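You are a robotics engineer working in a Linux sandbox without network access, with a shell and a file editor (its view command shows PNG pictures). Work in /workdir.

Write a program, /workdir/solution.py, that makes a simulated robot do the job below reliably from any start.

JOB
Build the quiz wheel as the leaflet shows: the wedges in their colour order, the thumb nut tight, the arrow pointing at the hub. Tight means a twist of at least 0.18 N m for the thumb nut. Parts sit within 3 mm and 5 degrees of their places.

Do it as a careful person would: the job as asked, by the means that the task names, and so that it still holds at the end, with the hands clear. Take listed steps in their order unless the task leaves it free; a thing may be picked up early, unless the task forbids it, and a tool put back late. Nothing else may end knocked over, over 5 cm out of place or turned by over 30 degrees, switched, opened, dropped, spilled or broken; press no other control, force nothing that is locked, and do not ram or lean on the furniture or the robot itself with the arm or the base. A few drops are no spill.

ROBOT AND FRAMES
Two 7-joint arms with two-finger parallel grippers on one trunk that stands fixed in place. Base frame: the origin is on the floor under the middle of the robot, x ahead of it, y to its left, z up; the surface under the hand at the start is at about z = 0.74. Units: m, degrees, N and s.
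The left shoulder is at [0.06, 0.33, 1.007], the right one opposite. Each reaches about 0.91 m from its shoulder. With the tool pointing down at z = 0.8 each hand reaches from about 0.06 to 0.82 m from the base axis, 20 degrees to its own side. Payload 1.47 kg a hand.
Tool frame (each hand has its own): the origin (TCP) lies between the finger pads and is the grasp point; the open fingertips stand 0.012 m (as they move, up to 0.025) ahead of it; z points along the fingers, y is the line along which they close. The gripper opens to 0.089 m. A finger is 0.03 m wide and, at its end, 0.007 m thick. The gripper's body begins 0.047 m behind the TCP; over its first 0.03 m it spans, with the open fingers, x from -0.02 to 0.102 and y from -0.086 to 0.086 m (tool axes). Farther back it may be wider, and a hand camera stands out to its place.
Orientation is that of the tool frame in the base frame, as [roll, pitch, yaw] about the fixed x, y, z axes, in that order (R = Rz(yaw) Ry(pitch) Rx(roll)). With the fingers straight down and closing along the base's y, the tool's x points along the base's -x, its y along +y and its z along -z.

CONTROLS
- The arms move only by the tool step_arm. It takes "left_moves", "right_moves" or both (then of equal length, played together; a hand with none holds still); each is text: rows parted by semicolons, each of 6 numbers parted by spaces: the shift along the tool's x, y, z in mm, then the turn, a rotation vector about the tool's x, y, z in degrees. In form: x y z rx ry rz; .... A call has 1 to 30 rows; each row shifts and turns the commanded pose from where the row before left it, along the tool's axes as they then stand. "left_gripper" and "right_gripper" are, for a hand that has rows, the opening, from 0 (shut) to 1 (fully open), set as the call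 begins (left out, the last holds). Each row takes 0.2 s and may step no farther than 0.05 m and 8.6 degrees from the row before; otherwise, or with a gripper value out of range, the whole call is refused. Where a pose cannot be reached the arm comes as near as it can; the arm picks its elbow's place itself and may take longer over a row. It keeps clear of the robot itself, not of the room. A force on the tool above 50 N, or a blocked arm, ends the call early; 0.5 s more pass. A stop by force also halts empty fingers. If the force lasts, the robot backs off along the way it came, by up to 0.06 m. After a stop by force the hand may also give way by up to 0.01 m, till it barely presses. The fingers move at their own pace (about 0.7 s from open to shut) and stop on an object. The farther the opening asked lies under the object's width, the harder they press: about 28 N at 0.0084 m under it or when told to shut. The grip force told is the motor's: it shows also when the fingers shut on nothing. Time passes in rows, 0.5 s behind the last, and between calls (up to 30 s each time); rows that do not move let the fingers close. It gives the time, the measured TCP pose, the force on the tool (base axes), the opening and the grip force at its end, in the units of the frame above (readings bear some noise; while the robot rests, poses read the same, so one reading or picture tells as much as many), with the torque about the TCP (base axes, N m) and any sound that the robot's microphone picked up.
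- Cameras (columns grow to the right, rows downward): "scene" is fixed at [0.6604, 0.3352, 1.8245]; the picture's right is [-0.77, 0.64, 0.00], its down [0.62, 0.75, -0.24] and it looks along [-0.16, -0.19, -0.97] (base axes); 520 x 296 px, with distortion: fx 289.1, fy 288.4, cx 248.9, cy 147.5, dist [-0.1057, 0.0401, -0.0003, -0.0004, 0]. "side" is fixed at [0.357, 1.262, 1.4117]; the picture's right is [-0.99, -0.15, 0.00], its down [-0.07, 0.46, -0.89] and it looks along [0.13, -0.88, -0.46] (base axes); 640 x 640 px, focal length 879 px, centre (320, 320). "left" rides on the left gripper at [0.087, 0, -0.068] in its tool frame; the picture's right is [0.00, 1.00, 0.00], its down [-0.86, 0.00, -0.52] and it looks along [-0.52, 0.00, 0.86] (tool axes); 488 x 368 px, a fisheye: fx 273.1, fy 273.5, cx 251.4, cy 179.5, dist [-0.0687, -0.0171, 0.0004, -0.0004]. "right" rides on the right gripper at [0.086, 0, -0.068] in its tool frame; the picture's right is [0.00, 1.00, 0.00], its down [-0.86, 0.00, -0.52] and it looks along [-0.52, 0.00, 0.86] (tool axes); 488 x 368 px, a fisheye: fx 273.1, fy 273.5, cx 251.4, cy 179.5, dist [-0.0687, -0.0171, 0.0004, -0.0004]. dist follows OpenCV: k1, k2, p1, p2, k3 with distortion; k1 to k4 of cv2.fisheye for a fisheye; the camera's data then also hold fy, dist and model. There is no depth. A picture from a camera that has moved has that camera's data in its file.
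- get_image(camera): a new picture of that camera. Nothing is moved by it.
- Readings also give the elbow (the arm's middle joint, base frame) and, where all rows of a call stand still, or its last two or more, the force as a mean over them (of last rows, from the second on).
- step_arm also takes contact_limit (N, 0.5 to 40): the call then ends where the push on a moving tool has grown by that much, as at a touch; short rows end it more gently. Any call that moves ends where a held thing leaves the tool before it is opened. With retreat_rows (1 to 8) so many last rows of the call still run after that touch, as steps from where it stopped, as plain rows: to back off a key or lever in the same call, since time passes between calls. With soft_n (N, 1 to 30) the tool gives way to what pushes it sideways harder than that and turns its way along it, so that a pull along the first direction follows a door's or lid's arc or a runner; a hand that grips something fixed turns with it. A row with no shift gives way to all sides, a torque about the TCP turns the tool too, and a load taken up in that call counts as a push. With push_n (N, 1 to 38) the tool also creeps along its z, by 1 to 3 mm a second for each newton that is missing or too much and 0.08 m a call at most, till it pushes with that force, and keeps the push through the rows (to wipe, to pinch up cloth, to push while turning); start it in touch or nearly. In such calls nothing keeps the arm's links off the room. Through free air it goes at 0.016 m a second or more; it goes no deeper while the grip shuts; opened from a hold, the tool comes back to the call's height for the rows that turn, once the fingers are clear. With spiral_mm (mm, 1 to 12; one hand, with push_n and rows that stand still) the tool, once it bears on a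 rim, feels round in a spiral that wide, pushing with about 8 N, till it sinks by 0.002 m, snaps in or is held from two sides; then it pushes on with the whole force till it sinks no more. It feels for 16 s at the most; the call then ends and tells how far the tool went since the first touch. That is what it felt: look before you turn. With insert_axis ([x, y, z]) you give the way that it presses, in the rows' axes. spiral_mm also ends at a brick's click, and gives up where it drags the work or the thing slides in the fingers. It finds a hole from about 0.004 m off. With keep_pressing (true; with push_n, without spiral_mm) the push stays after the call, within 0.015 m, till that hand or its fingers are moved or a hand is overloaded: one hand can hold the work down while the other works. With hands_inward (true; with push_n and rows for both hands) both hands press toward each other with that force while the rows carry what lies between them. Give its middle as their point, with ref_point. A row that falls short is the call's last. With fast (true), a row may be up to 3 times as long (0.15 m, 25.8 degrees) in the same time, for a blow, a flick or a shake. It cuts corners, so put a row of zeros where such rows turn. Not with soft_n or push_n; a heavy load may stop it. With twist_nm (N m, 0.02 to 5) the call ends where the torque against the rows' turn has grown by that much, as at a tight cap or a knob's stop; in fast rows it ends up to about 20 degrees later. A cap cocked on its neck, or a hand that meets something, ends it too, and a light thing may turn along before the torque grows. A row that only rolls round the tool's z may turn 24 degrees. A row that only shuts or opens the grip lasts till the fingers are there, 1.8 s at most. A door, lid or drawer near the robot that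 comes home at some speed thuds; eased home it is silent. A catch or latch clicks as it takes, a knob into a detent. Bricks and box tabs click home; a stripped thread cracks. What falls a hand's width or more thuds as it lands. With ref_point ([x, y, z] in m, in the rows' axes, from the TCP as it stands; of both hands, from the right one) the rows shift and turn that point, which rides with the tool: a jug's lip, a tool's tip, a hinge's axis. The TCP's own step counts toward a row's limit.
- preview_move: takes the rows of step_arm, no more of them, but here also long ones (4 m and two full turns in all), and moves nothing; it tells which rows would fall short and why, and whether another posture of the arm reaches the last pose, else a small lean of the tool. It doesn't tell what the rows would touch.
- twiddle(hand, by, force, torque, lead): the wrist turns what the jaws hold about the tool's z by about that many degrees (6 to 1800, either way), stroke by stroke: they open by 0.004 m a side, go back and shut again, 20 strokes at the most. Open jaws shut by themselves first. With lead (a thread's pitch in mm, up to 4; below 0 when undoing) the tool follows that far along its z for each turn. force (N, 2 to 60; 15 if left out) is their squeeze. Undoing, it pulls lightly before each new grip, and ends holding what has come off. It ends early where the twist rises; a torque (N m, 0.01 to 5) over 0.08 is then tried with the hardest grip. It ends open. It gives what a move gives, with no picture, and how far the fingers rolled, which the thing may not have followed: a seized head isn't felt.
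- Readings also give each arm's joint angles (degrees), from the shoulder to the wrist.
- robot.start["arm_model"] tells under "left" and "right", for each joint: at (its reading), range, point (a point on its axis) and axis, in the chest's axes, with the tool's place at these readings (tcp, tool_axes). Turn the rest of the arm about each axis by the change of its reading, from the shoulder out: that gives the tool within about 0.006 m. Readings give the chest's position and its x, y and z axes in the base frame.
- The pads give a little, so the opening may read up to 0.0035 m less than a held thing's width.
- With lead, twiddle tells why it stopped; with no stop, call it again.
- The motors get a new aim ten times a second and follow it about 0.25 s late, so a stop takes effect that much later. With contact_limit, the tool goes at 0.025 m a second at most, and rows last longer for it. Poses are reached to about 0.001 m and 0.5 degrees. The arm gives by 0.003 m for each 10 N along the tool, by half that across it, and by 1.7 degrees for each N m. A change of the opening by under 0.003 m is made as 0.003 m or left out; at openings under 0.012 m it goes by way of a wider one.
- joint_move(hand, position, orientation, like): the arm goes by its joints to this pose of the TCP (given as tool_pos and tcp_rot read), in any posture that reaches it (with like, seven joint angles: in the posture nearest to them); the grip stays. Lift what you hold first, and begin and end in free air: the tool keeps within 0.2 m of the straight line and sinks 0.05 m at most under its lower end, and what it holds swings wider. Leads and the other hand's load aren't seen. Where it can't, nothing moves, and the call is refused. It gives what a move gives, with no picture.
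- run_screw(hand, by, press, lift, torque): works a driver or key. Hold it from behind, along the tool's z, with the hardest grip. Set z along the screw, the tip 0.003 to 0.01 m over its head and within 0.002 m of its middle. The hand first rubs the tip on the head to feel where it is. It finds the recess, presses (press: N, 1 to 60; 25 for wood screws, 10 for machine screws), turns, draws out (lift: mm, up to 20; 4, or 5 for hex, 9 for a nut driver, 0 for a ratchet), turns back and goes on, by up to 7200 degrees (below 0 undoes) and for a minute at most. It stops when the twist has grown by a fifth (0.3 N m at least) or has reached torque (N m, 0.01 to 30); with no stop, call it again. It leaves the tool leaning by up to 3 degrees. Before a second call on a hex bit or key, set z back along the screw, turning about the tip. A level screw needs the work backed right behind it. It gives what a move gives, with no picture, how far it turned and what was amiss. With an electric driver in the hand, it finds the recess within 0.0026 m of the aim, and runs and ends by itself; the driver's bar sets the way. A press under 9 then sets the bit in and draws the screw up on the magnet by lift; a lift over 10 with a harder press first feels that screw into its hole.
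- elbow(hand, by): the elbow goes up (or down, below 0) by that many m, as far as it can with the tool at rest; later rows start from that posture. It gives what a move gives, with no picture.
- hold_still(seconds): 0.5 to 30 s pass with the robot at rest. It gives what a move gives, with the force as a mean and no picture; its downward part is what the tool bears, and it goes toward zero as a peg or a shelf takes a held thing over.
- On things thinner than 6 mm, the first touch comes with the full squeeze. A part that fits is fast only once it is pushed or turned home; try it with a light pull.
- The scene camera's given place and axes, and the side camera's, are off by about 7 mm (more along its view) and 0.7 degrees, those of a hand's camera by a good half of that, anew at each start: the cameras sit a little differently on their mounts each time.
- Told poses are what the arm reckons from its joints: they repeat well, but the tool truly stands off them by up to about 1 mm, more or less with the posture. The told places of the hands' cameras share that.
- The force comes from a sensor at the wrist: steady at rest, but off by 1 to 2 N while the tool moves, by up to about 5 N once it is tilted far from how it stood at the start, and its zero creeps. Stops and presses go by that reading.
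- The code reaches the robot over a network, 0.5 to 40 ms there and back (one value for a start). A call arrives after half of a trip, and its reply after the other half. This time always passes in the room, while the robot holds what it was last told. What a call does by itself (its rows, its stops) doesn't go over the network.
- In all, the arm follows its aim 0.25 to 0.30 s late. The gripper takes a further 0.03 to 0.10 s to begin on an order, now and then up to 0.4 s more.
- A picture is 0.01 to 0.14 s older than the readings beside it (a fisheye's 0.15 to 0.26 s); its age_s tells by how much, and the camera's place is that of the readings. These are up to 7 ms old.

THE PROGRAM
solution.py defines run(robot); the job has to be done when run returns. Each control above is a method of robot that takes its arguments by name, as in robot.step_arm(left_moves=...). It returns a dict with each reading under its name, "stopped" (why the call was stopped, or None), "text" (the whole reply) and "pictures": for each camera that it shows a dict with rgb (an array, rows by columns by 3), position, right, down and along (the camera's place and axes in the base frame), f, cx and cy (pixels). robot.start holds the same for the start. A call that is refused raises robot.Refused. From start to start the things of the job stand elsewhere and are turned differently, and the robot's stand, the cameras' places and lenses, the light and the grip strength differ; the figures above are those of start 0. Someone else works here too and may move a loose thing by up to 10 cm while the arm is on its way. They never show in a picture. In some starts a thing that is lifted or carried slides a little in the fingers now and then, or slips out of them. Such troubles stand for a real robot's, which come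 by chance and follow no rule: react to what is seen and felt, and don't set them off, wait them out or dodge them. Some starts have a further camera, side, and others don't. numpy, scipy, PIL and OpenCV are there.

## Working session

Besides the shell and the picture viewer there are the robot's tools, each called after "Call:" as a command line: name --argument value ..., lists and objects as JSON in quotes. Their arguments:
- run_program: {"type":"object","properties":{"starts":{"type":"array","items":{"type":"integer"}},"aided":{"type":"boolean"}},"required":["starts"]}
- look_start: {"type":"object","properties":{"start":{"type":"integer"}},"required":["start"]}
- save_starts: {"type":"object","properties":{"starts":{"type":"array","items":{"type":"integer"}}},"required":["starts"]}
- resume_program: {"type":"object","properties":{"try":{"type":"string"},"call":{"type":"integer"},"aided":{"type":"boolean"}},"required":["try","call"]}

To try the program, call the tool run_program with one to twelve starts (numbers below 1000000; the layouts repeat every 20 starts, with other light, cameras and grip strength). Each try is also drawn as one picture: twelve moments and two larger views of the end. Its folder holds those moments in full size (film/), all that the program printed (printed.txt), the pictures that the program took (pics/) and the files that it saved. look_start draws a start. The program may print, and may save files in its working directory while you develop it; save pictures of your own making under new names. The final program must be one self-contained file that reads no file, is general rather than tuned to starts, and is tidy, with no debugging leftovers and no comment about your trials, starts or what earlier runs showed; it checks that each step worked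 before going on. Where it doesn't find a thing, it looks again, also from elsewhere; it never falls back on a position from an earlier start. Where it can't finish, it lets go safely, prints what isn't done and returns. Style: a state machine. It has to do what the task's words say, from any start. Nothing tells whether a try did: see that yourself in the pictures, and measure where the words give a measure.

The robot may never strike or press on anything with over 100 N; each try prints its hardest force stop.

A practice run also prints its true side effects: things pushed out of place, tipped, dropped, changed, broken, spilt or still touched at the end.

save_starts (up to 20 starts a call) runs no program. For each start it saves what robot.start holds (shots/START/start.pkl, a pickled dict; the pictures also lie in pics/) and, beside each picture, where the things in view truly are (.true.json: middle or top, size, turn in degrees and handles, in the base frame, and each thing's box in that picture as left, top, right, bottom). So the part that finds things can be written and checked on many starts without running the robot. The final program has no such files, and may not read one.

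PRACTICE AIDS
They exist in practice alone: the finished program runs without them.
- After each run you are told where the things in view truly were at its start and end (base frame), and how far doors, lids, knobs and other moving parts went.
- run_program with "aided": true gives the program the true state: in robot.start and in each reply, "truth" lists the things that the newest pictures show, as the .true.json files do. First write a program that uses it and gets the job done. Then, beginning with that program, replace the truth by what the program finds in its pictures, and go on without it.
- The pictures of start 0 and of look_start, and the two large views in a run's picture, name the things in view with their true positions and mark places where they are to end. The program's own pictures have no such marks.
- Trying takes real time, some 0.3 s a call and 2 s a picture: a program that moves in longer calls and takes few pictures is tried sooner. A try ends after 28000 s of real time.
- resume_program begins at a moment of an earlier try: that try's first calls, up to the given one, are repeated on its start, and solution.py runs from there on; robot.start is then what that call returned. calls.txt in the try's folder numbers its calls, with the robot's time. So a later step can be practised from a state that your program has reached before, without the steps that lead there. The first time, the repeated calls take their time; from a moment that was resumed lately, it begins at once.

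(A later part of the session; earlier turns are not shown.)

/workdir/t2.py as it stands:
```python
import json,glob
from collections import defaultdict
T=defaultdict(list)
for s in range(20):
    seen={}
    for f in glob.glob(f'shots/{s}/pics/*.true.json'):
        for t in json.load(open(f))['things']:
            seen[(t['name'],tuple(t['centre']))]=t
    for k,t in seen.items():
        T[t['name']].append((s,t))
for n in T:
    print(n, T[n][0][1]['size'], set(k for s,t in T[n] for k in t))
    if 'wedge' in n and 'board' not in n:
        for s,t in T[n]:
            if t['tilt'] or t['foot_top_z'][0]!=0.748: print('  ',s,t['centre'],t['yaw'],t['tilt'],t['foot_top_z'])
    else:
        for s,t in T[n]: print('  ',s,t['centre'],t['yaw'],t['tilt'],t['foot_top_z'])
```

View /workdir/v/a.png

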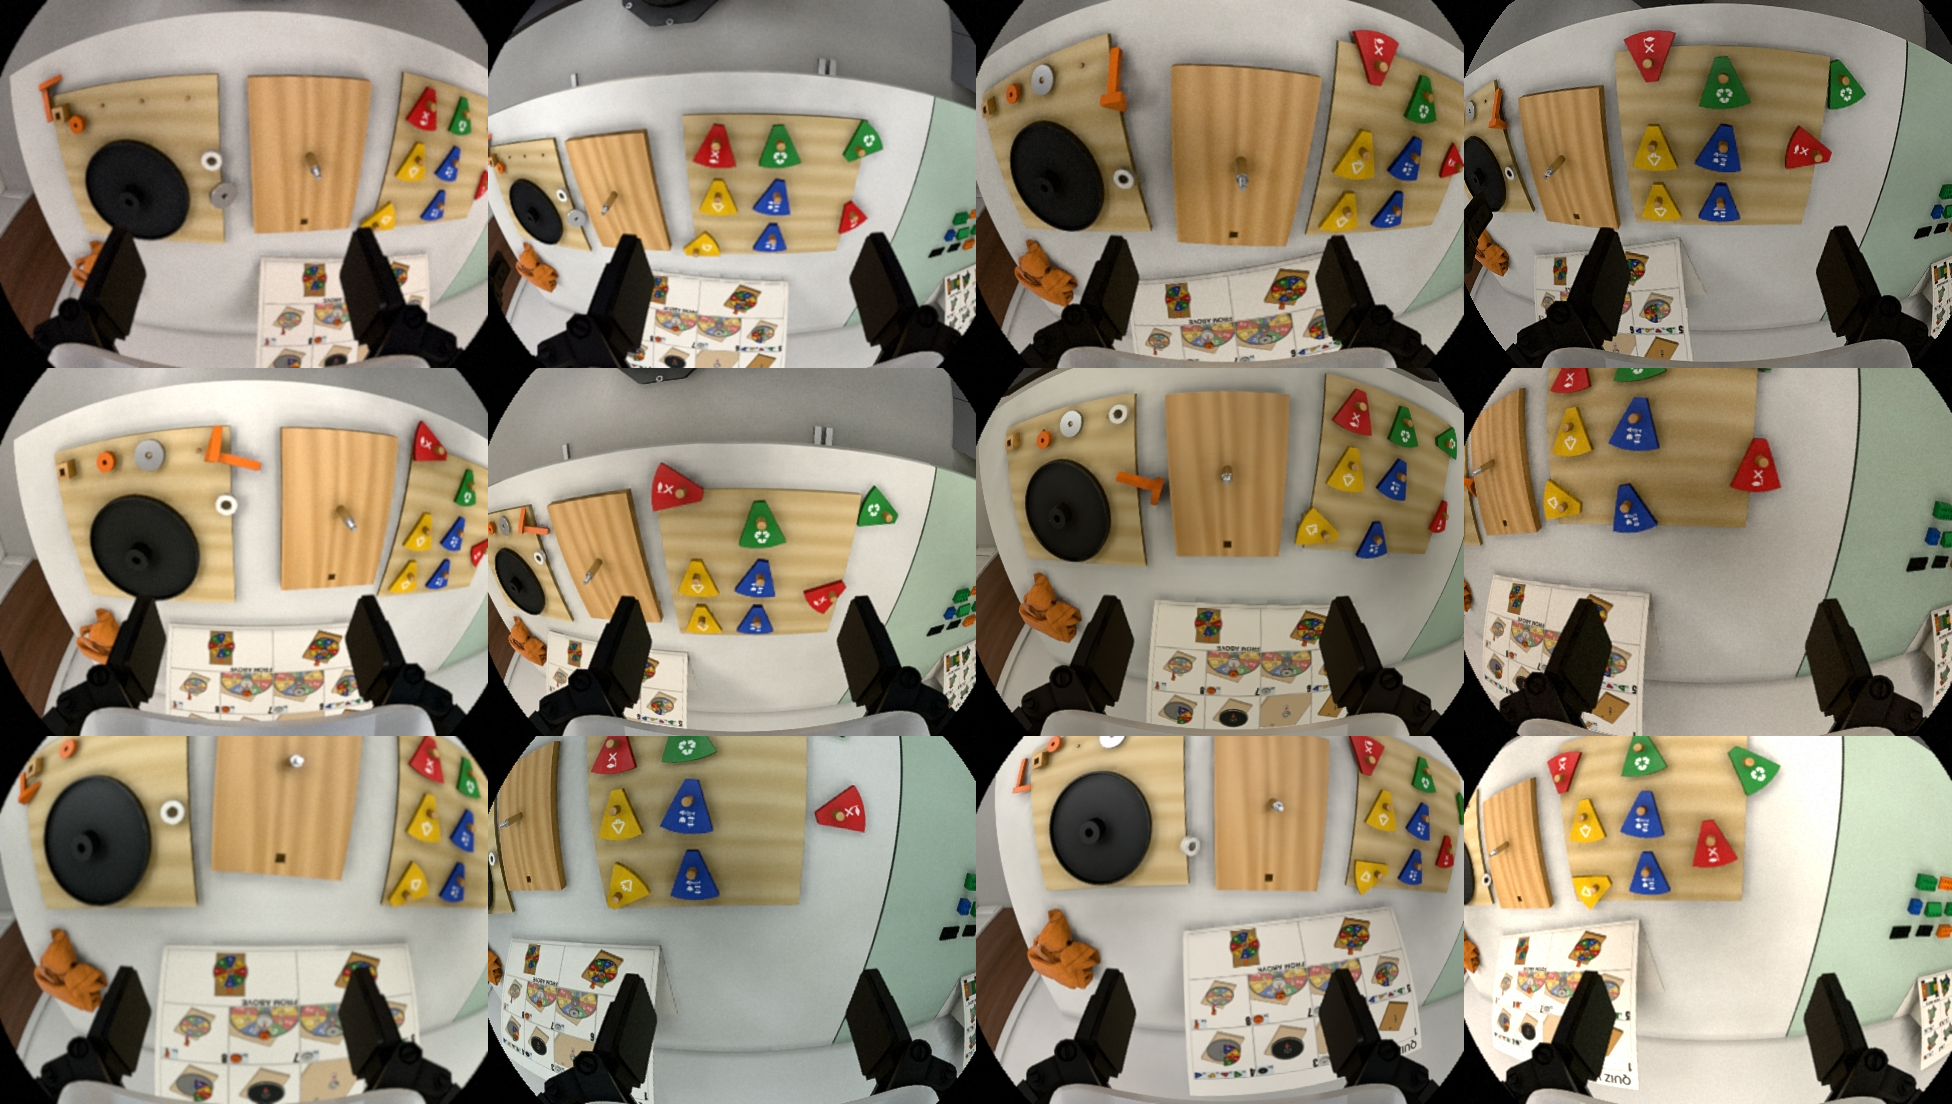

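```bash
cd /workdir
cat > solution.py <<'E'
import numpy as np, pickle, time
from scipy.spatial.transform import Rotation as Rot
def pose(r,h):
    return np.array(r[h+'_tool_pos'],float), Rot.from_euler('xyz',r[h+'_tcp_rot'],degrees=True).as_matrix()
def down(yaw,pitch=0,roll=0):
    return Rot.from_euler('z',yaw,degrees=True).as_matrix()@np.diag([-1.,1,-1])@Rot.from_euler('yx',[pitch,roll],degrees=True).as_matrix()
class B:
    def __init__(s,robot):
        s.robot=robot; s.r=robot.start; s.log=[]
    def move(s,h,p,R,grip=None,**kw):
        p0,R0=pose(s.r,h); p=np.array(p,float)
        rv=Rot.from_matrix(R0.T@R).as_rotvec()
        n=int(max(1,np.ceil(np.linalg.norm(p-p0)/0.04),np.ceil(np.degrees(np.linalg.norm(rv))/8)))
        rows=[]
        for i in range(n):
            Ri=R0@Rot.from_rotvec(rv*i/n).as_matrix()
            rows.append(' '.join('%.3f'%v for v in list(Ri.T@(p-p0)/n*1000)+list(np.degrees(rv)/n)))
        a={h+'_moves':';'.join(rows)}
        if grip is not None: a[h+'_gripper']=grip
        t=time.time()
        s.r=s.robot.step_arm(**a,**kw)
        p1,R1=pose(s.r,h)
        print(h,n,'err',np.round((p1-p)*1000,1),np.round(Rot.from_matrix(R.T@R1).as_rotvec(degrees=True),2),s.r['stopped'],list(s.r.get('pictures',{})),s.r['time_s'],round(time.time()-t,1),s.r[h+'_joint angles'])
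    def pic(s,h,tag):
        r0=s.robot.hold_still(seconds=0.5)
        r=s.robot.get_image(camera=h)
        s.log.append((tag,h,r)); s.r=r if h+'_tool_pos' in r else r0
        print('  pic',tag,s.r[h+'_tool_pos'],s.r[h+'_tcp_rot'],r.get('time_s'))
def run(robot):
    b=B(robot)
    T={}
    for t in robot.start['truth']: T.setdefault(t['name'],t)
    print(robot.start['truth'][0])
    c=lambda n: np.array(T[n]['centre'])
    def look(h,tgt,d,yaw,pitch,tag):
        R=down(yaw,pitch)
        cam=np.array([0.087,0,-0.068]); al=np.array([-0.52,0,0.855])
        p=tgt-R@(cam+al*d)
        b.move(h,p,R); b.pic(h,tag)
    b.move('left',[0.35,0.40,1.0],down(0))
    print(b.r['text'])
    base=c('quiz wheel base')
    look('right',base,0.22,0,0,'base')
    print(b.r['text'], list(b.r))
    look('right',base+[0,0,0.02],0.17,0,0,'base')
    look('right',base+[0,0,0.02],0.17,60,0,'base')
    look('right',base+[0,0,0.02],0.17,120,0,'base')
    look('right',base+[0,0,0.02],0.17,120,-25,'base')
    look('right',base+[0,0,0.02],0.17,120,25,'base')
    look('right',base+[0.11,0,0.0],0.17,0,0,'socket')
    look('right',base+[0.26,0.0,0.03],0.2,0,0,'leaf')
    look('right',base+[0.24,-0.08,0.02],0.17,0,0,'leaf')
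    look('right',base+[0.0,0.0,0.02],0.22,0,0,'base')
    for n in ('bearing collar','hub disc','thumb nut','arrow pointer','wheel dish'):
        look('right',c(n),0.15 if n!='arrow pointer' else 0.17,0,0,n)
        look('right',c(n),0.16 if n!='arrow pointer' else 0.17,90,0,n)
    for n in ('blue wedge','red wedge'):
        look('left',c(n),0.16,0,0,n)
        look('left',c(n),0.16,-70,0,n)
    b.move('right',[0.4,-0.3,0.95],down(0),grip=0.5); b.pic('right','g.5')
    b.move('right',[0.4,-0.3,0.95],down(0),grip=0.0); b.pic('right','g0')
    pickle.dump(b.log,open('log.pkl','wb'))
E
```

```text
(no output)
```

Call:
run_program --starts '[14]' --aided true

```text
start 14: the program ran to its end; ended at 82 s after 79 calls; force stops 0; side effects: none; picture: runs/003_start14/film.png
truly, at the start (base frame, m): quiz wheel base middle [0.51, 0.048, 0.782], turned -88.0 degrees; bearing collar middle [0.558, -0.086, 0.758], turned -170.0 degrees; wheel dish middle [0.541, -0.222, 0.767], turned 95.0 degrees; blue wedge middle [0.625, 0.34, 0.761], turned -90.0 degrees; yellow wedge middle [0.628, 0.24, 0.761], turned -89.0 degrees; red wedge middle [0.418, 0.203, 0.761], turned 83.0 degrees; green wedge middle [0.43, 0.335, 0.761], turned -83.0 degrees; blue wedge middle [0.528, 0.338, 0.761], turned -98.0 degrees; yellow wedge middle [0.53, 0.238, 0.761], turned -91.0 degrees; red wedge middle [0.553, 0.495, 0.76], turned -11.0 degrees; green wedge middle [0.388, 0.475, 0.761], turned -123.0 degrees; hub disc middle [0.38, -0.196, 0.756], turned 95.0 degrees; arrow pointer middle [0.393, -0.333, 0.791], turned -175.0 degrees; thumb nut middle [0.36, -0.276, 0.76], turned -145.0 degrees; wedge board middle [0.528, 0.337, 0.744], turned -88.0 degrees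; wheel parts board middle [0.501, -0.225, 0.758], turned -85.0 degrees
truly, at the end (base frame, m): quiz wheel base middle [0.51, 0.048, 0.782], turned -88.0 degrees; bearing collar middle [0.562, -0.085, 0.758], turned -168.0 degrees; wheel dish middle [0.55, -0.221, 0.767], turned 97.0 degrees; blue wedge middle [0.625, 0.34, 0.761], turned -90.0 degrees; yellow wedge middle [0.628, 0.24, 0.761], turned -89.0 degrees; red wedge middle [0.418, 0.203, 0.761], turned 83.0 degrees; green wedge middle [0.43, 0.335, 0.761], turned -83.0 degrees; blue wedge middle [0.528, 0.338, 0.761], turned -98.0 degrees; yellow wedge middle [0.53, 0.238, 0.761], turned -91.0 degrees; red wedge middle [0.553, 0.495, 0.76], turned -11.0 degrees; green wedge middle [0.388, 0.475, 0.761], turned -123.0 degrees; hub disc middle [0.389, -0.202, 0.756], turned 98.0 degrees; arrow pointer middle [0.407, -0.338, 0.79], turned -172.0 degrees; thumb nut middle [0.372, -0.282, 0.76], turned -143.0 degrees; wedge board middle [0.528, 0.337, 0.744], turned -88.0 degrees; wheel parts board middle [0.511, -0.226, 0.758], turned -82.0 degrees
0.1  0. ] [-0.   0.  -0.1] None [] 37.1 1.5 [-66.3, 98.4, 102.0, 143.9, -85.3, 103.9, -102.8]
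  pic hub disc [0.3889, -0.1958, 0.8163] [-179.7, 0.0, -179.8] None
right 12 err [ 0.9  0.2 -0.8] [ 0.14 -0.28 15.2 ] None [] 41.0 1.8 [-60.1, 117.8, 109.0, 144.8, -92.4, 122.9, -175.6]
  pic hub disc [0.381, -0.192, 0.824] [-179.9, 0.2, -105.3] None
right 10 err [-0.1 -0.2 -0.4] [ 0.1 -0.1  0.3] None [] 44.7 2.0 [-86.0, 95.5, 102.9, 151.7, -81.3, 101.1, -113.8]
  pic thumb nut [0.369, -0.2761, 0.82] [-179.8, 0.0, 179.9] None
right 12 err [ 1.6  0.4 -1.8] [-0.35 -0.28 25.2 ] None [] 48.1 3.0 [-79.1, 117.8, 108.5, 151.9, -87.7, 122.7, -175.8]
  pic thumb nut [0.3614, -0.2718, 0.827] [179.8, 0.0, -115.4] None
right 9 err [ 0.1 -0.5 -0.3] [ 0.1 -0.1  0.5] None [] 51.6 1.8 [-89.5, 97.0, 111.8, 145.4, -75.9, 108.1, -122.8]
  pic arrow pointer [0.3914, -0.3334, 0.868] [-179.9, 0.1, 179.7] None
right 12 err [-0.6  2.2  0.2] [ 0.16  0.16 33.8 ] None [] 54.9 1.3 [-78.4, 117.9, 119.4, 144.3, -84.4, 129.4, -175.8]
  pic arrow pointer [0.3925, -0.3325, 0.8687] [-179.8, -0.2, -123.8] None
right 8 err [-0.1 -0.1 -0.6] [0.3 0.1 0.4] None [] 58.2 1.2 [-53.1, 95.7, 103.1, 113.3, -90.2, 104.6, -120.1]
  pic wheel dish [0.5494, -0.2221, 0.8267] [-179.8, 0.1, 179.8] None
right 12 err [ 3.1 -1.9 -2.5] [-0.13  0.07 34.3 ] None [] 61.4 1.1 [-53.0, 96.9, 104.7, 114.2, -90.2, 106.3, -175.4]
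  pic wheel dish [0.5443, -0.2201, 0.8333] [179.9, -0.1, -124.5] None
left 9 err [-0.3 -0.3  0.4] [-0.1  0.1  0.2] None [] 64.9 1.5 [-137.6, -40.7, 127.4, 101.0, 37.6, 57.7, 155.2]
  pic blue wedge [0.6282, 0.3395, 0.8299] [179.9, 0.1, 179.8] None
left 9 err [0.8 0.1 0.7] [ 0.  -0.1  0. ] None [] 68.4 1.3 [-146.3, -34.2, 139.8, 102.5, 27.1, 53.2, 91.8]
  pic blue wedge [0.6269, 0.3364, 0.8299] [-180.0, 0.1, 110.2] None
left 9 err [-0.8  1.   0.7] [-0.   0.2  0.2] None [] 72.1 1.6 [-63.3, -21.3, 83.6, 143.9, 31.8, 43.3, 175.3]
  pic red wedge [0.4207, 0.2034, 0.8305] [-180.0, -0.1, 179.9] None
left 9 err [ 0.   0.6 -0.3] [0.1 0.1 0.2] None [] 75.6 1.2 [-55.6, -11.5, 76.5, 145.2, 17.8, 39.0, 116.4]
  pic red wedge [0.4195, 0.1999, 0.8297] [-180.0, -0.1, 109.9] None
right 7 err [-0.4  0.  -0.6] [-0.1 -0.1 -0.1] None [] 78.8 1.3 [-75.7, 93.3, 124.2, 135.6, -66.4, 115.6, -115.7]
  pic g.5 [0.4, -0.3002, 0.9493] [179.9, 0.1, -179.8] None
right 1 err [-0.1 -0.2  0.6] [-0.1 -0.1  0.3] None [] 81.2 0.7 [-75.7, 93.2, 124.3, 135.5, -66.3, 115.6, -115.4]
  pic g0 [0.3999, -0.3001, 0.9506] [179.9, 0.1, 179.7] None
```

```bash
cd /workdir; ls runs/003_start14 runs/003_start14/film; cut -c1-200 runs/003_start14/printed.txt | head -75; head -8 runs/003_start14/calls.txt | cut -c1-300
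```

```text
runs/003_start14:
calls.txt
film
film.png
log.pkl
pics
printed.txt
solution.py

runs/003_start14/film:
00_0s.png
01_6s.png
02_16s.png
03_22s.png
04_28s.png
05_34s.png
06_48s.png
07_55s.png
08_61s.png
09_68s.png
10_81s.png
11_82s.png
{'name': 'quiz wheel base', 'centre': [0.51, 0.048, 0.782], 'size': [0.17, 0.26, 0.084], 'yaw': -88.0, 'tilt': 0, 'foot_top_z': [0.74, 0.823]}
left 4 err [ 0.   0.  -0.7] [-0.  -0.2 -0.1] None [] 1.4 1.3 [-60.8, -46.1, 35.9, 141.9, 25.5, 79.1, 140.9]
time_s: 1.4
left_tool_pos: [0.35, 0.4, 0.9993]
left_tcp_rot: [180.0, 0.2, -179.9]
left_force: [-0.1, 0.0, 0.1]
left_ft_torque: [0.02, -0.01, 0.0]
left_grip_width: 0.0887
left_finger_force: 0.1
left_joint angles: [-60.8, -46.1, 35.9, 141.9, 25.5, 79.1, 140.9]
left_elbow: [-0.0021, 0.157, 1.2409]
right_tool_pos: [0.4604, -0.0457, 1.0196]
right_tcp_rot: [-180.0, -0.1, -180.0]
right_force: [-0.1, 0.2, -0.5]
right_ft_torque: [-0.02, 0.0, 0.0]
right_grip_width: 0.0887
right_finger_force: 0.0
right_joint angles: [23.7, 2.6, 11.9, 105.3, -0.5, 72.2, -144.3]
right_elbow: [0.1148, -0.294, 1.297]
left joints allow a turn about the tool's z of: [360.0, -90.0]
chest position: [-0.0, -0.0002, 1.007]
chest axes: [[1.0, 0.0001, 0.0], [-0.0001, 1.0, -0.0001], [0.0, 0.0001, 1.0]]
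right 4 err [-0.   0.   0.2] [ 0.   0.1 -0. ] None [] 3.0 1.0 [29.3, 22.5, 14.5, 99.1, -6.3, 59.3, -134.1]
  pic base [0.4826, 0.048, 0.9025] [-180.0, 0.0, -180.0] None
time_s: 4.0
left_tool_pos: [0.3504, 0.3996, 0.9996]
left_tcp_rot: [180.0, 0.0, -179.9]
left_force: [0.0, -0.2, 0.1]
left_mean force: [-0.15, -0.12, 0.02]
left_ft_torque: [0.04, -0.01, 0.0]
left_grip_width: 0.0887
left_finger_force: 0.1
left_joint angles: [-60.9, -45.8, 36.0, 141.7, 25.5, 79.2, 141.0]
left_elbow: [-0.0009, 0.157, 1.2422]
right_tool_pos: [0.4826, 0.048, 0.9025]
right_tcp_rot: [-180.0, 0.0, -180.0]
right_force: [-0.3, -0.6, 0.0]
right_mean force: [-0.23, -0.56, -0.05]
right_ft_torque: [0.1, -0.03, 0.01]
right_grip_width: 0.0887
right_finger_force: 0.0
right_joint angles: [29.3, 22.4, 14.5, 99.2, -6.3, 59.2, -134.1]
right_elbow: [0.192, -0.2409, 1.2579]
chest position: [-0.0, -0.0002, 1.007]
chest axes: [[1.0, 0.0, 0.0], [0.0, 1.0, 0.0], [0.0, 0.0, 1.0]] ['stopped', 'text', 'time_s', 'left_tool_pos', 'left_tcp_rot', 'left_force', 'left_mean force', 'left_ft_torque', 'left_grip_width', 'le
right 1 err [ 0.5  0.  -0.1] [ 0. -0. -0.] None [] 5.6 0.8 [28.7, 27.7, 13.7, 95.2, -7.4, 57.9, -135.2]
  pic base [0.5091, 0.048, 0.8793] [-180.0, 0.0, -180.0] None
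right 8 err [-0.3  0.6 -0.8] [0.2 0.  0.2] None [] 9.7 1.7 [-5.6, 43.8, 60.7, 93.2, -40.9, 67.8, -175.1]
  pic base [0.509, 0.0473, 0.8787] [-179.8, 0.0, -120.2] None
right 8 err [-1.6 -0.2 -0.7] [ 0.08 -0.19 45.6 ] None [] 11.9 1.0 [-11.2, 88.3, 105.8, 89.9, -88.3, 105.6, -175.2]
  pic base [0.5089, 0.0466, 0.8787] [-179.9, 0.0, -105.6] None
right 7 err [-18.1  27.8   7.4] [10.04 23.7  44.84] None [] 14.6 0.8 [-10.7, 89.5, 107.0, 89.8, -89.6, 107.1, -175.2]
  pic base [0.5102, 0.0459, 0.8793] [-179.9, 0.0, -105.6] None
right 7 err [ 15.9 -29.3   6.6] [ -9.85 -23.62  44.88] None [] 16.4 0.5 [-10.7, 89.4, 107.0, 89.7, -89.6, 107.0, -175.4]
  pic base [0.5102, 0.0459, 0.8793] [-179.9, 0.0, -105.6] None
right 10 err [-0.9  0.6  0. ] [-0.   0.4  0.1] None [] 20.1 1.5 [1.5, 87.2, 103.8, 59.3, -94.4, 103.5, -119.2]
  pic socket [0.6178, 0.0485, 0.8593] [180.0, -0.3, 180.0] None
right 4 err [-89.   -0.2 -36.8] [-0.1  0.  -0. ] None [] 22.4 0.8 [19.5, 81.4, 100.5, 24.6, -95.9, 102.2, -135.8]
  pic leaf [0.6639, 0.0481, 0.8786] [179.9, 0.1, -180.0] None
right 3 err [-78.   71.9   0.2] [-0.2 -0.3 -0. ] None [] 24.6 0.8 [19.9, 81.1, 100.5, 22.5, -96.3, 101.9, -137.4]
  pic leaf [0.6706, 0.0399, 0.8795] [179.8, 0.3, 179.9] None
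right 5 err [-0.5 -0.2 -0.5] [-0.1 -0.3  0.1] None [] 27.6 1.3 [-11.3, 84.8, 108.9, 92.2, -84.0, 108.4, -97.2]
  pic base [0.4824, 0.048, 0.9217] [179.9, 0.2, 179.9] None
right 5 err [-0.1  0.   0. ] [-0.3  0.1 -0.2] None [] 30.3 0.9 [-30.9, 94.8, 102.1, 99.1, -92.6, 102.4, -112.9]
  pic bearing collar [0.567, -0.0862, 0.8184] [179.8, 0.0, -179.9] None
right 12 err [ 2.6 -1.6 -2.5] [-0.24  0.15 26.3 ] None [] 33.7 1.5 [-31.2, 92.4, 101.1, 99.8, -90.3, 101.5, -175.3]
  pic bearing collar [0.5606, -0.0835, 0.8243] [179.8, -0.2, -116.4] None
right 8 err [-0.2  0.1  0. ] [-0.   0.  -0.1] None [] 37.1 1.5 [-66.3, 98.4, 102.0, 143.9, -85.3, 103.9, -102.8]
  pic hub disc [0.3889, -0.1958, 0.8163] [-179.7, 0.0, -179.8] None
right 12 err [ 0.9  0.2 -0.8] [ 0.14 -0.28 15.2 ] None [] 41.0 1.8 [-60.1, 117.8, 109.0, 144.8, -92.4, 122.9, -175.6]
  pic hub disc [0.381, -0.192, 0.824] [-179.9, 0.2, -105.3] None
right 10 err [-0.1 -0.2 -0.4] [ 0.1 -0.1  0.3] None [] 44.7 2.0 [-86.0, 95.5, 102.9, 151.7, -81.3, 101.1, -113.8]
  pic thumb nut [0.369, -0.2761, 0.82] [-179.8, 0.0, 179.9] None
right 12 err [ 1.6  0.4 -1.8] [-0.35 -0.28 25.2 ] None [] 48.1 3.0 [-79.1, 117.8, 108.5, 151.9, -87.7, 122.7, -175.8]
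  pic thumb nut [0.3614, -0.2718, 0.827] [179.8, 0.0, -115.4] None
1 1.4 s step_arm
2 3.0 s step_arm
3 4.0 s hold_still
4 4.0 s get_image
5 5.6 s step_arm
6 6.6 s hold_still
7 6.7 s get_image
8 9.7 s step_arm
```

View /workdir/runs/003_start14/film.png

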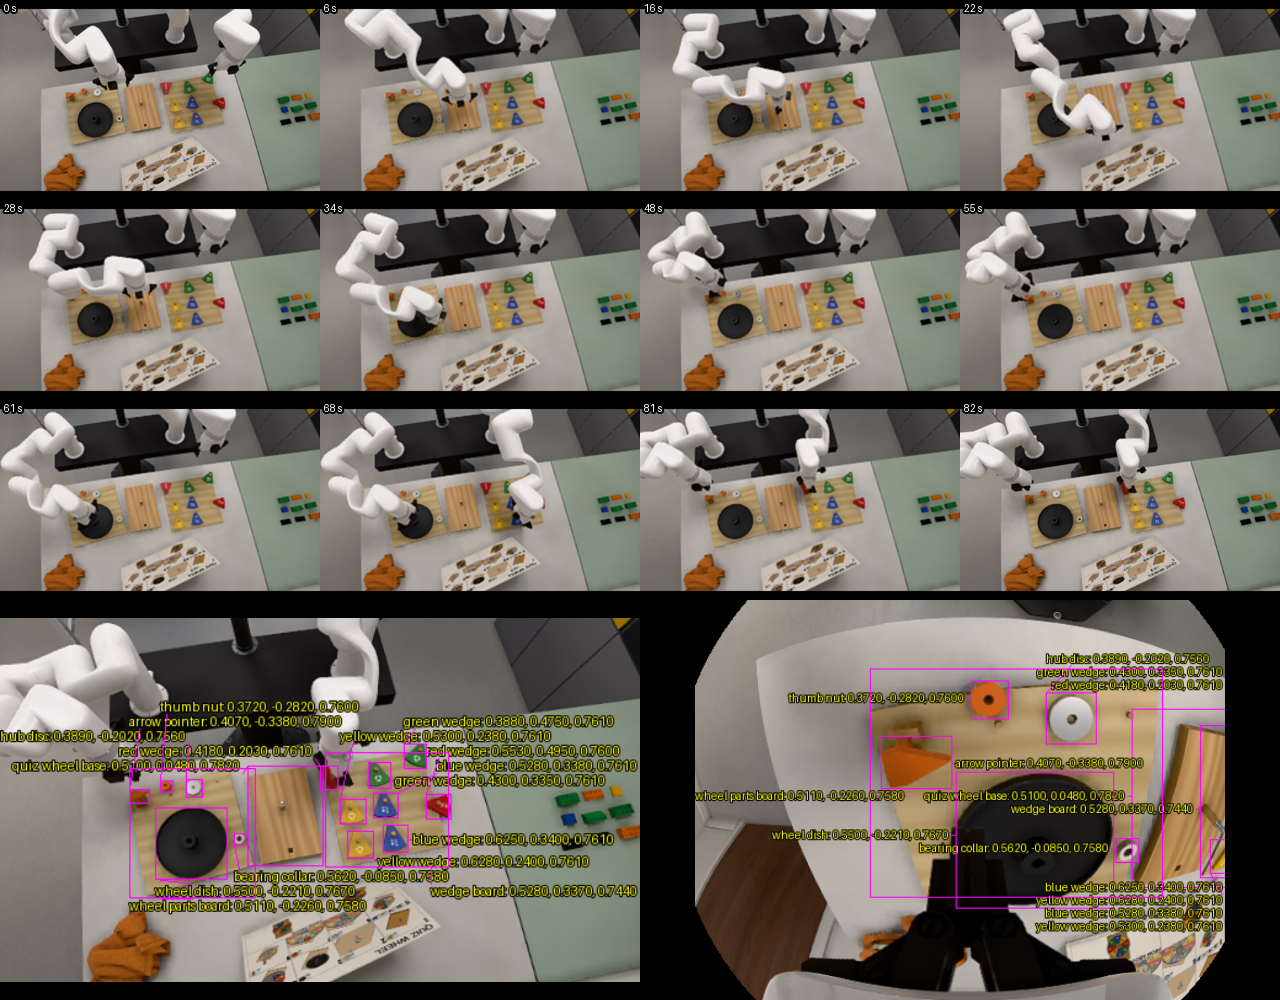

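```bash
cd /workdir; cat > t1.py <<'E'
import pickle, cv2, numpy as np
L=pickle.load(open('runs/003_start14/log.pkl','rb'))
print(L[0][2].keys(), L[0][2]['text'][:400], L[0][2].get('truth',[None])[0])
for i,(tag,h,r) in enumerate(L): print(i,tag,end='; ')
def m(idx,name,n=3):
    ims=[cv2.resize(L[i][2]['pictures'][L[i][1]]['rgb'][:,:,::-1],None,fx=1.35,fy=1.35,interpolation=cv2.INTER_CUBIC) for i in idx]
    cv2.imwrite(name,np.vstack([np.hstack(ims[i:i+n]) for i in range(0,len(ims),n)]))
m([1,3,6,7,10,12,14,16,18],'v/a.png')
m([20,22,25],'v/b.png')
E
python3 t1.py
```

```text
dict_keys(['stopped', 'text', 'taken', 'truth', 'pictures']) taken {'name': 'quiz wheel base', 'centre': [0.51, 0.048, 0.782], 'size': [0.17, 0.26, 0.084], 'yaw': -88.0, 'tilt': 0, 'foot_top_z': [0.74, 0.823]}
0 base; 1 base; 2 base; 3 base; 4 base; 5 base; 6 socket; 7 leaf; 8 leaf; 9 base; 10 bearing collar; 11 bearing collar; 12 hub disc; 13 hub disc; 14 thumb nut; 15 thumb nut; 16 arrow pointer; 17 arrow pointer; 18 wheel dish; 19 wheel dish; 20 blue wedge; 21 blue wedge; 22 red wedge; 23 red wedge; 24 g.5; 25 g0; 
```

View /workdir/v/a.png

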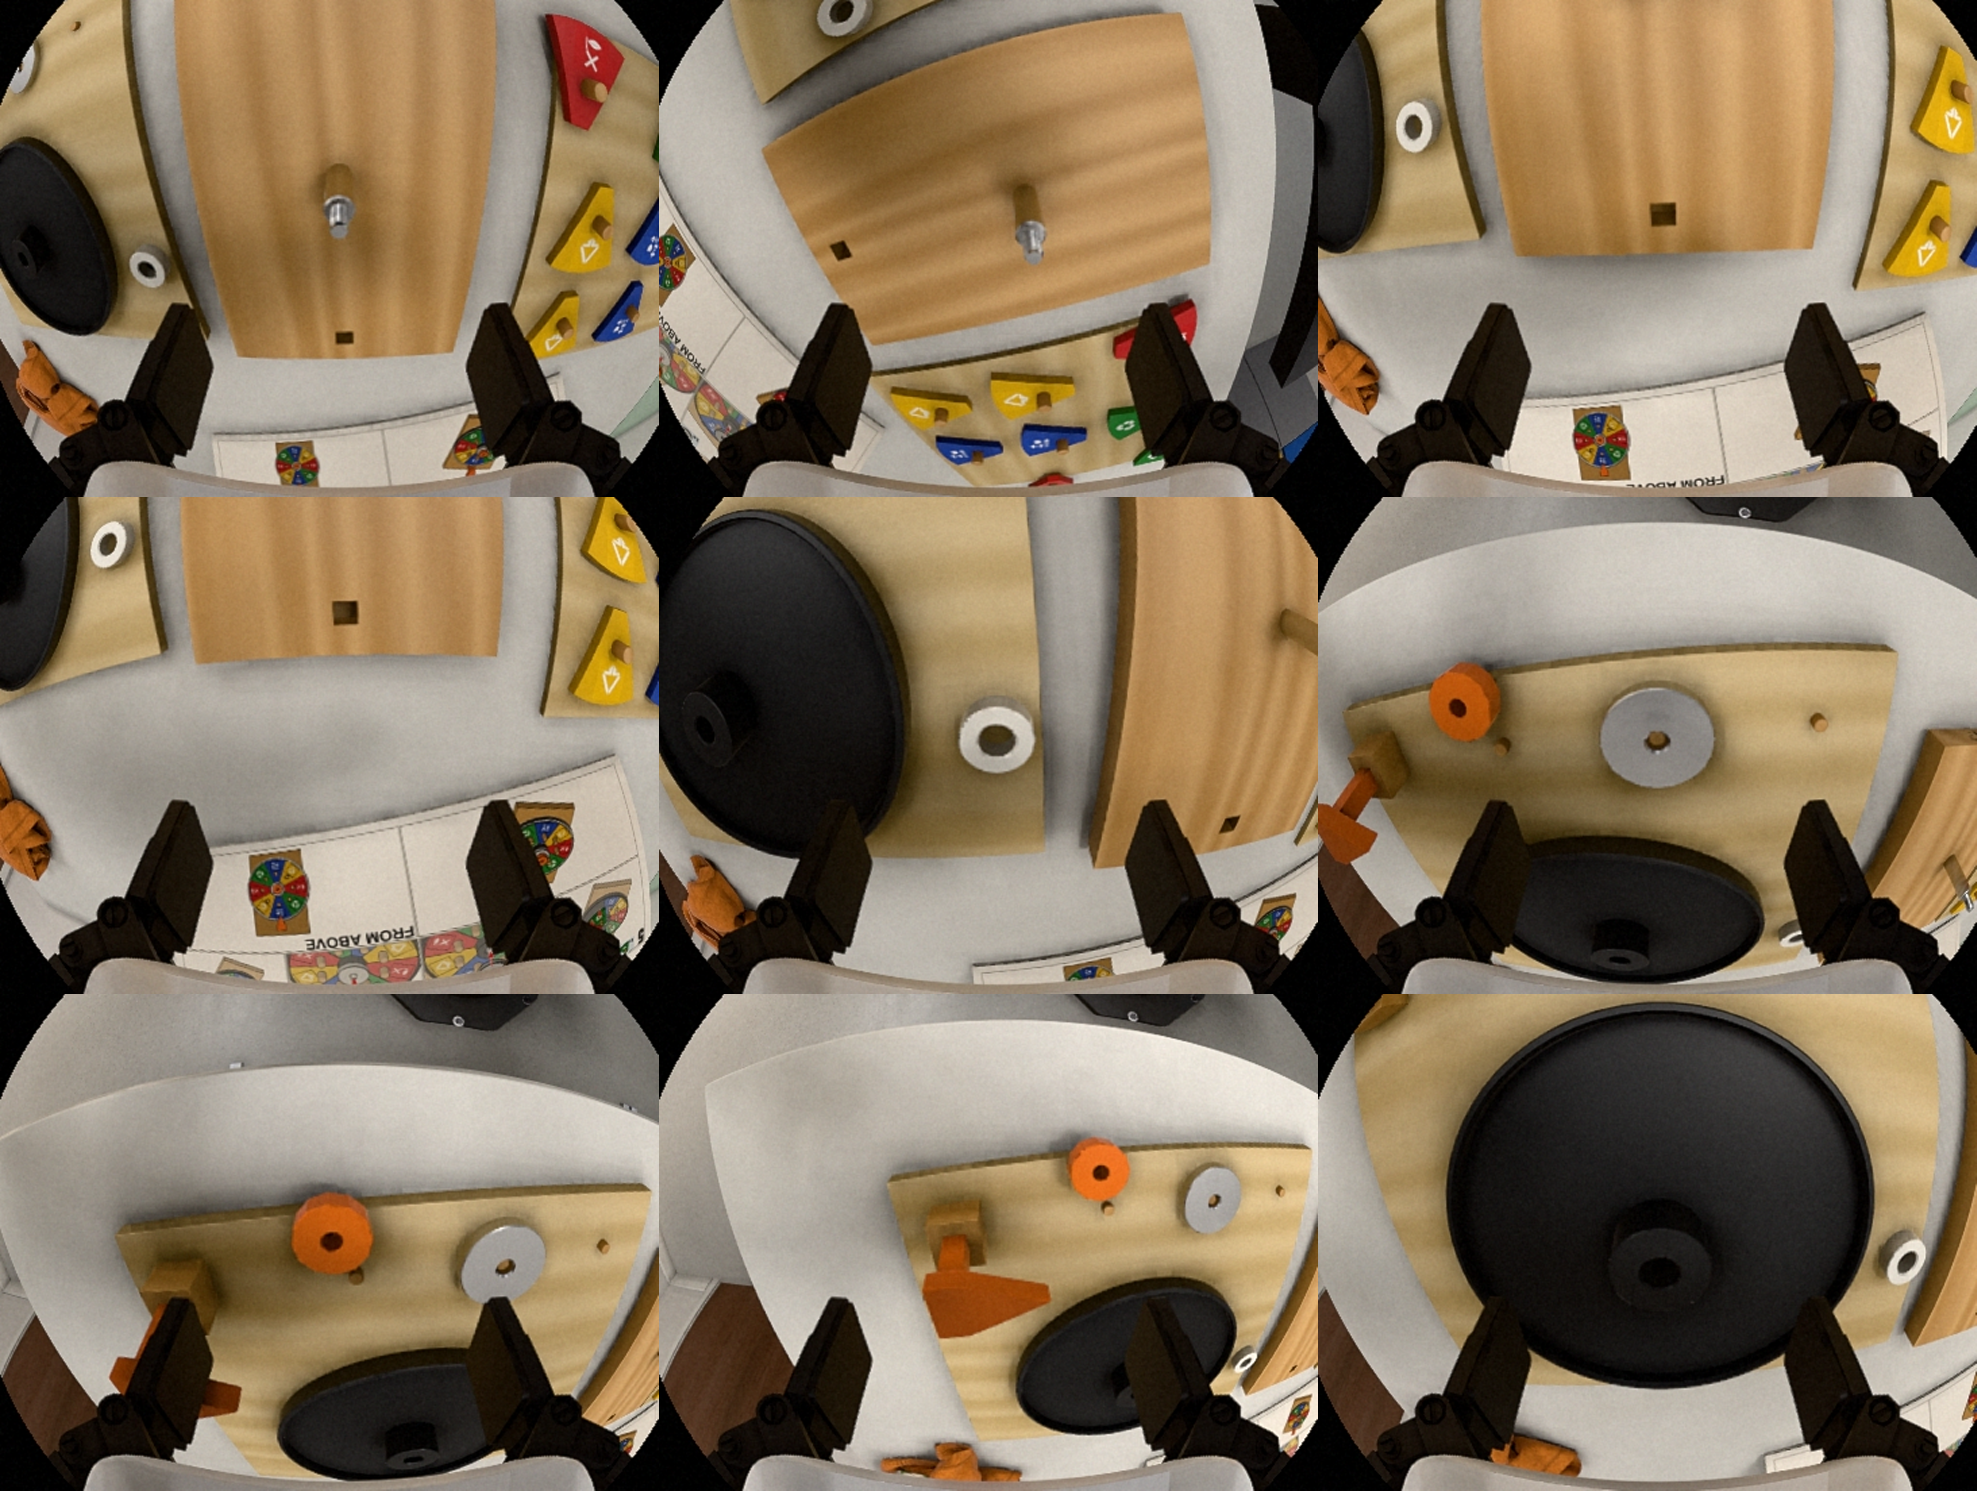

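View /workdir/v/b.png

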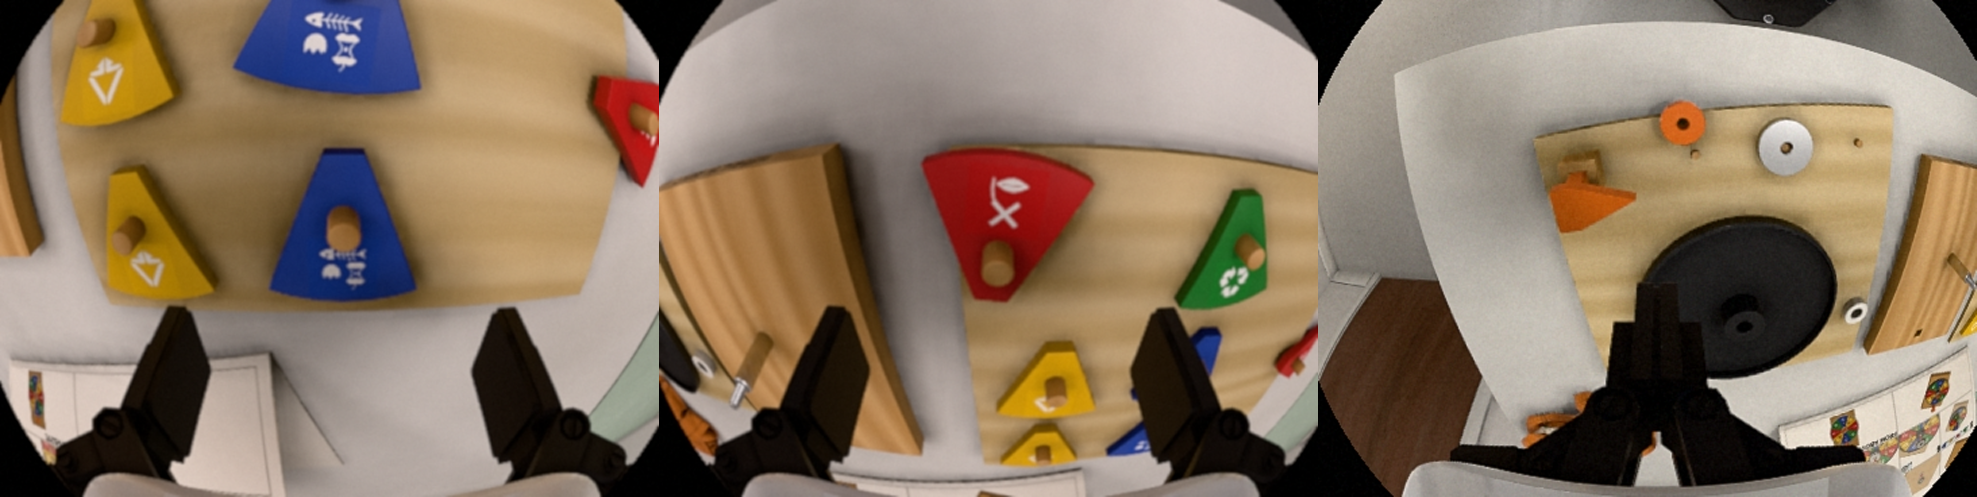

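```bash
cd /workdir
cat > kin.py <<'E'
import numpy as np, pickle
from scipy.spatial.transform import Rotation as Rot
def rodr(v):
    a=np.linalg.norm(v)
    if a<1e-12: return np.eye(3)
    x,y,z=v/a; K=np.array([[0,-z,y],[z,0,-x],[-y,x,0]])
    return np.eye(3)+np.sin(a)*K+(1-np.cos(a))*K@K
class Kin:
    def __init__(s,start,h):
        m=start['arm_model'][h]; s.at=np.array(m['at']); s.rng=np.array(m['range']); o=np.array(start['chest position'])
        s.pt=np.array(m['point'])+o; s.ax=np.array(m['axis']); s.ax/=np.linalg.norm(s.ax,axis=1)[:,None]
        s.tcp=np.array(m['tcp'])+o; s.R=np.array(m['tool_axes']).T
    def fk(s,q):
        R=np.eye(3); t=np.zeros(3); P=[];A=[]
        for i in range(7):
            P.append(R@s.pt[i]+t); A.append(R@s.ax[i])
            Ri=rodr(s.ax[i]*np.radians(q[i]-s.at[i]))
            t=t+R@(s.pt[i]-Ri@s.pt[i]); R=R@Ri
        return R@s.tcp+t,R@s.R,np.array(P),np.array(A)
    def ik(s,p,R,q):
        q=np.array(q,float)
        for it in range(100):
            x,Rx,P,A=s.fk(q)
            e=np.r_[p-x,0.3*Rot.from_matrix(R@Rx.T).as_rotvec()]
            J=np.vstack([np.cross(A,x-P).T,0.3*A.T])
            Jp=J.T@np.linalg.inv(J@J.T+1e-4*np.eye(6))
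            n=np.zeros(7); n[2]=-np.radians(q[2])*0.3*(it<60)
            dq=np.degrees(Jp@e+(np.eye(7)-Jp@J)@n)
            dq*=min(1,15/np.abs(dq).max())
            q=q+dq; q[:6]=np.clip(q[:6],s.rng[:6,0],s.rng[:6,1])
        return q,np.linalg.norm(e)
def down(yaw,pitch=0,roll=0):
    return Rot.from_euler('z',yaw,degrees=True).as_matrix()@np.diag([-1.,1,-1])@Rot.from_euler('yx',[pitch,roll],degrees=True).as_matrix()
if __name__=='__main__':
    np.set_printoptions(precision=3,suppress=True,linewidth=150)
    d=pickle.load(open('shots/14/start.pkl','rb'))
    for h in ('left','right'):
        k=Kin(d,h); x,R,P,A=k.fk(np.zeros(7)); print(h,x,R,P,A)
    q0=[0,10,0,100,0,70,0]
    for r in (0.15,0.2,0.3,0.4,0.6,0.68,0.70,0.71,0.72,0.74,0.76):
        for pitch in (0,15):
            q,e=k.ik(np.array([0.06+r,-0.33,0.82]),down(180,pitch),q0); print(r,pitch,q.round(),round(e,4),k.fk(q)[2][3])
E
python3 kin.py
```

```text
left [-0.041  0.33   1.889] [[-1.  0. -0.]
 [-0. -1.  0.]
 [-0.  0.  1.]] [[ 0.06   0.33   1.007]
 [ 0.06   0.33   1.007]
 [ 0.06   0.33   1.3  ]
 [ 0.113  0.33   1.3  ]
 [ 0.035  0.33   1.643]
 [ 0.035  0.33   1.643]
 [-0.041  0.33   1.74 ]] [[ 0.  0. -1.]
 [ 0.  1.  0.]
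 [ 0.  0. -1.]
 [-0.  1. -0.]
 [ 0. -0. -1.]
 [-0.  1. -0.]
 [ 0. -0. -1.]]
right [-0.041 -0.33   1.889] [[-1.  0. -0.]
 [-0. -1.  0.]
 [-0.  0.  1.]] [[ 0.06  -0.33   1.007]
 [ 0.06  -0.33   1.007]
 [ 0.06  -0.33   1.3  ]
 [ 0.113 -0.33   1.3  ]
 [ 0.035 -0.33   1.642]
 [ 0.035 -0.33   1.642]
 [-0.041 -0.33   1.739]] [[ 0.  0.  1.]
 [ 0.  1.  0.]
 [ 0. -0.  1.]
 [ 0.  1. -0.]
 [-0.  0.  1.]
 [ 0.  1. -0.]
 [-0.  0.  1.]]
0.15 0 [  0. -80.  -0. 181.  -0.  71.   0.] 0.0865 [-0.22  -0.33   1.109]
0.15 15 [   0. -116.   -0.  181.   -0.  103.    0.] 0.102 [-0.226 -0.331  0.926]
0.2 0 [  0. -47.   0. 180.  -0.  47.   0.] 0.0 [-0.118 -0.33   1.245]
0.2 15 [   0. -116.   -0.  181.   -0.   84.    0.] 0.1709 [-0.226 -0.33   0.926]
0.3 0 [  0. -17.   0. 162.  -0.  35.   0.] 0.0 [ 0.024 -0.33   1.302]
0.3 15 [  0. -25.   0. 175.  -0.  16.   0.] 0.0 [-0.018 -0.33   1.294]
0.4 0 [  0.   2.   0. 143.  -0.  36.   0.] 0.0 [ 0.12  -0.33   1.298]
0.4 15 [  0.  -4.   0. 156.  -0.  13.   0.] 0.0 [ 0.092 -0.33   1.303]
0.6 0 [ 0. 34.  0. 94. -0. 51.  0.] 0.0 [ 0.268 -0.33   1.22 ]
0.6 15 [  0.  27.  -0. 112.  -0.  26.   0.] 0.0 [ 0.239 -0.33   1.245]
0.68 0 [ 0. 52. -0. 64. -0. 64.  0.] 0.0 [ 0.322 -0.33   1.148]
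0.68 15 [ 0. 40. -0. 89. -0. 35.  0.] 0.0 [ 0.289 -0.33   1.197]
0.7 0 [ 0. 58. -0. 53. -0. 69.  0.] 0.0 [ 0.337 -0.33   1.117]
0.7 15 [ 0. 44. -0. 82. -0. 38.  0.] 0.0 [ 0.302 -0.33   1.181]
0.71 0 [ 0. 62. -0. 45. -0. 73.  0.] 0.0 [ 0.344 -0.33   1.096]
0.71 15 [ 0. 46. -0. 79. -0. 40.  0.] 0.0 [ 0.308 -0.33   1.172]
0.72 0 [ 0. 70. -0. 32. -0. 78.  0.] 0.0 [ 0.353 -0.33   1.059]
0.72 15 [ 0. 48. -0. 75. -0. 42.  0.] 0.0 [ 0.314 -0.33   1.162]
0.74 0 [ 0. 79. -0. 15.  0. 85. -0.] 0.0167 [ 0.358 -0.33   1.012]
0.74 15 [ 0. 53. -0. 66. -0. 46.  0.] 0.0 [ 0.326 -0.33   1.14 ]
0.76 0 [ 0. 80. -0. 14.  0. 85. -0.] 0.0337 [ 0.358 -0.33   1.008]
0.76 15 [ 0. 59. -0. 55. -0. 50.  0.] 0.0 [ 0.339 -0.33   1.11 ]
```

```bash
cd /workdir; (cat kin.py | sed '/^if __name__/,$d'; cat <<'E'
import time
def pose(r,h):
    return np.array(r[h+'_tool_pos'],float), Rot.from_euler('xyz',r[h+'_tcp_rot'],degrees=True).as_matrix()
class B:
    def __init__(s,robot):
        s.robot=robot; s.r=robot.start; s.log=[]; s.k={h:Kin(robot.start,h) for h in ('left','right')}; s.cmd={}
    def jm(s,h,p,R):
        q,e=s.k[h].ik(np.array(p),R,[0,10,0,100,0,70,0])
        s.r=s.robot.joint_move(hand=h,position=list(p),orientation=list(Rot.from_matrix(R).as_euler('xyz',degrees=True)),like=list(q))
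        print('jm',q.round(),s.r[h+'_joint angles'],s.r['time_s'],s.r['stopped'],s.r[h+'_tool_pos'])
        s.cmd[h]=(np.array(p),R)
    def move(s,h,p,R,grip=None,**kw):
        p0,R0=s.cmd[h]; p=np.array(p,float)
        rv=Rot.from_matrix(R0.T@R).as_rotvec()
        n=int(max(1,np.ceil(np.linalg.norm(p-p0)/0.04),np.ceil(np.degrees(np.linalg.norm(rv))/8)))
        rows=[]
        for i in range(n):
            Ri=R0@Rot.from_rotvec(rv*i/n).as_matrix()
            rows.append(' '.join('%.4f'%v for v in list(Ri.T@(p-p0)/n*1000)+list(np.degrees(rv)/n)))
        a={h+'_moves':';'.join(rows+['0 0 0 0 0 0']*2)}
        if grip is not None: a[h+'_gripper']=grip
        s.r=s.robot.step_arm(**a,**kw); s.cmd[h]=(p,R)
        p1,R1=pose(s.r,h)
        print(h,n,'err',np.round((p1-p)*1000,1),np.round(Rot.from_matrix(R.T@R1).as_rotvec(degrees=True),2),s.r['stopped'],s.r['time_s'],np.round(s.r[h+'_joint angles']))
    def pic(s,h,tag):
        pa=pose(s.r,h)[0]
        s.r=s.robot.hold_still(seconds=0.5)
        r=s.robot.get_image(camera=h)
        s.log.append((tag,h,r,s.r))
        print('  pic',tag,np.round((pose(s.r,h)[0]-pa)*1000,1))
def run(robot):
    b=B(robot)
    T={}
    for t in robot.start['truth']: T.setdefault(t['name'],t)
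    c=lambda n: np.array(T[n]['centre'])
    def look(h,tgt,d,yaw,pitch,tag):
        R=down(yaw+180,pitch)
        cam=np.array([0.087,0,-0.068]); al=np.array([-0.52,0,0.855])
        p=tgt-R@(cam+al*d)
        b.move(h,p,R); b.pic(h,tag)
    b.jm('left',[0.35,0.35,1.0],down(180))
    b.jm('right',[0.35,-0.25,1.0],down(180))
    base=c('quiz wheel base')
    for yaw,pitch,d in ((0,0,.3),(-80,0,.22),(0,0,.22),(80,0,.22),(160,0,.22),(160,20,.2),(160,-30,.25),(30,-30,.3),(30,-30,.19),(30,15,.17),(30,0,.165)):
        look('right',base+[0,0,0.02],d,yaw,pitch,'base')
    look('right',base+[0.115,0,0],0.145,30,0,'sock')
    look('right',base+[0.115,0,0],0.145,120,0,'sock')
    for n in ('bearing collar','hub disc','thumb nut','arrow pointer','wheel dish'):
        look('right',c(n),0.3,30,0,n)
        for yaw,pitch in ((30,0),(120,0),(30,-30),(-60,0)):
            look('right',c(n),0.145+(0.04 if n=='wheel dish' else 0)+(0.02 if pitch else 0),yaw,pitch,n)
    b.move('right',[0.35,-0.25,1.0],down(180))
    w=c('wedge board')
    for yaw,pitch,d in ((0,0,.3),(-90,0,.2),(0,0,.2),(90,0,.2),(150,0,.2),(0,-30,.2),(0,15,.17),(0,0,.16)):
        look('left',w,d,yaw,pitch,'w')
    for g in (0.8,0.6,0.4,0.2,0.0):
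        b.move('left',[0.3,0.4,0.9],down(180,-30),grip=g); b.r=robot.hold_still(seconds=1);b.pic('left','g')
    pickle.dump(b.log,open('log.pkl','wb'))
E
) > solution.py
```

```text
(no output)
```

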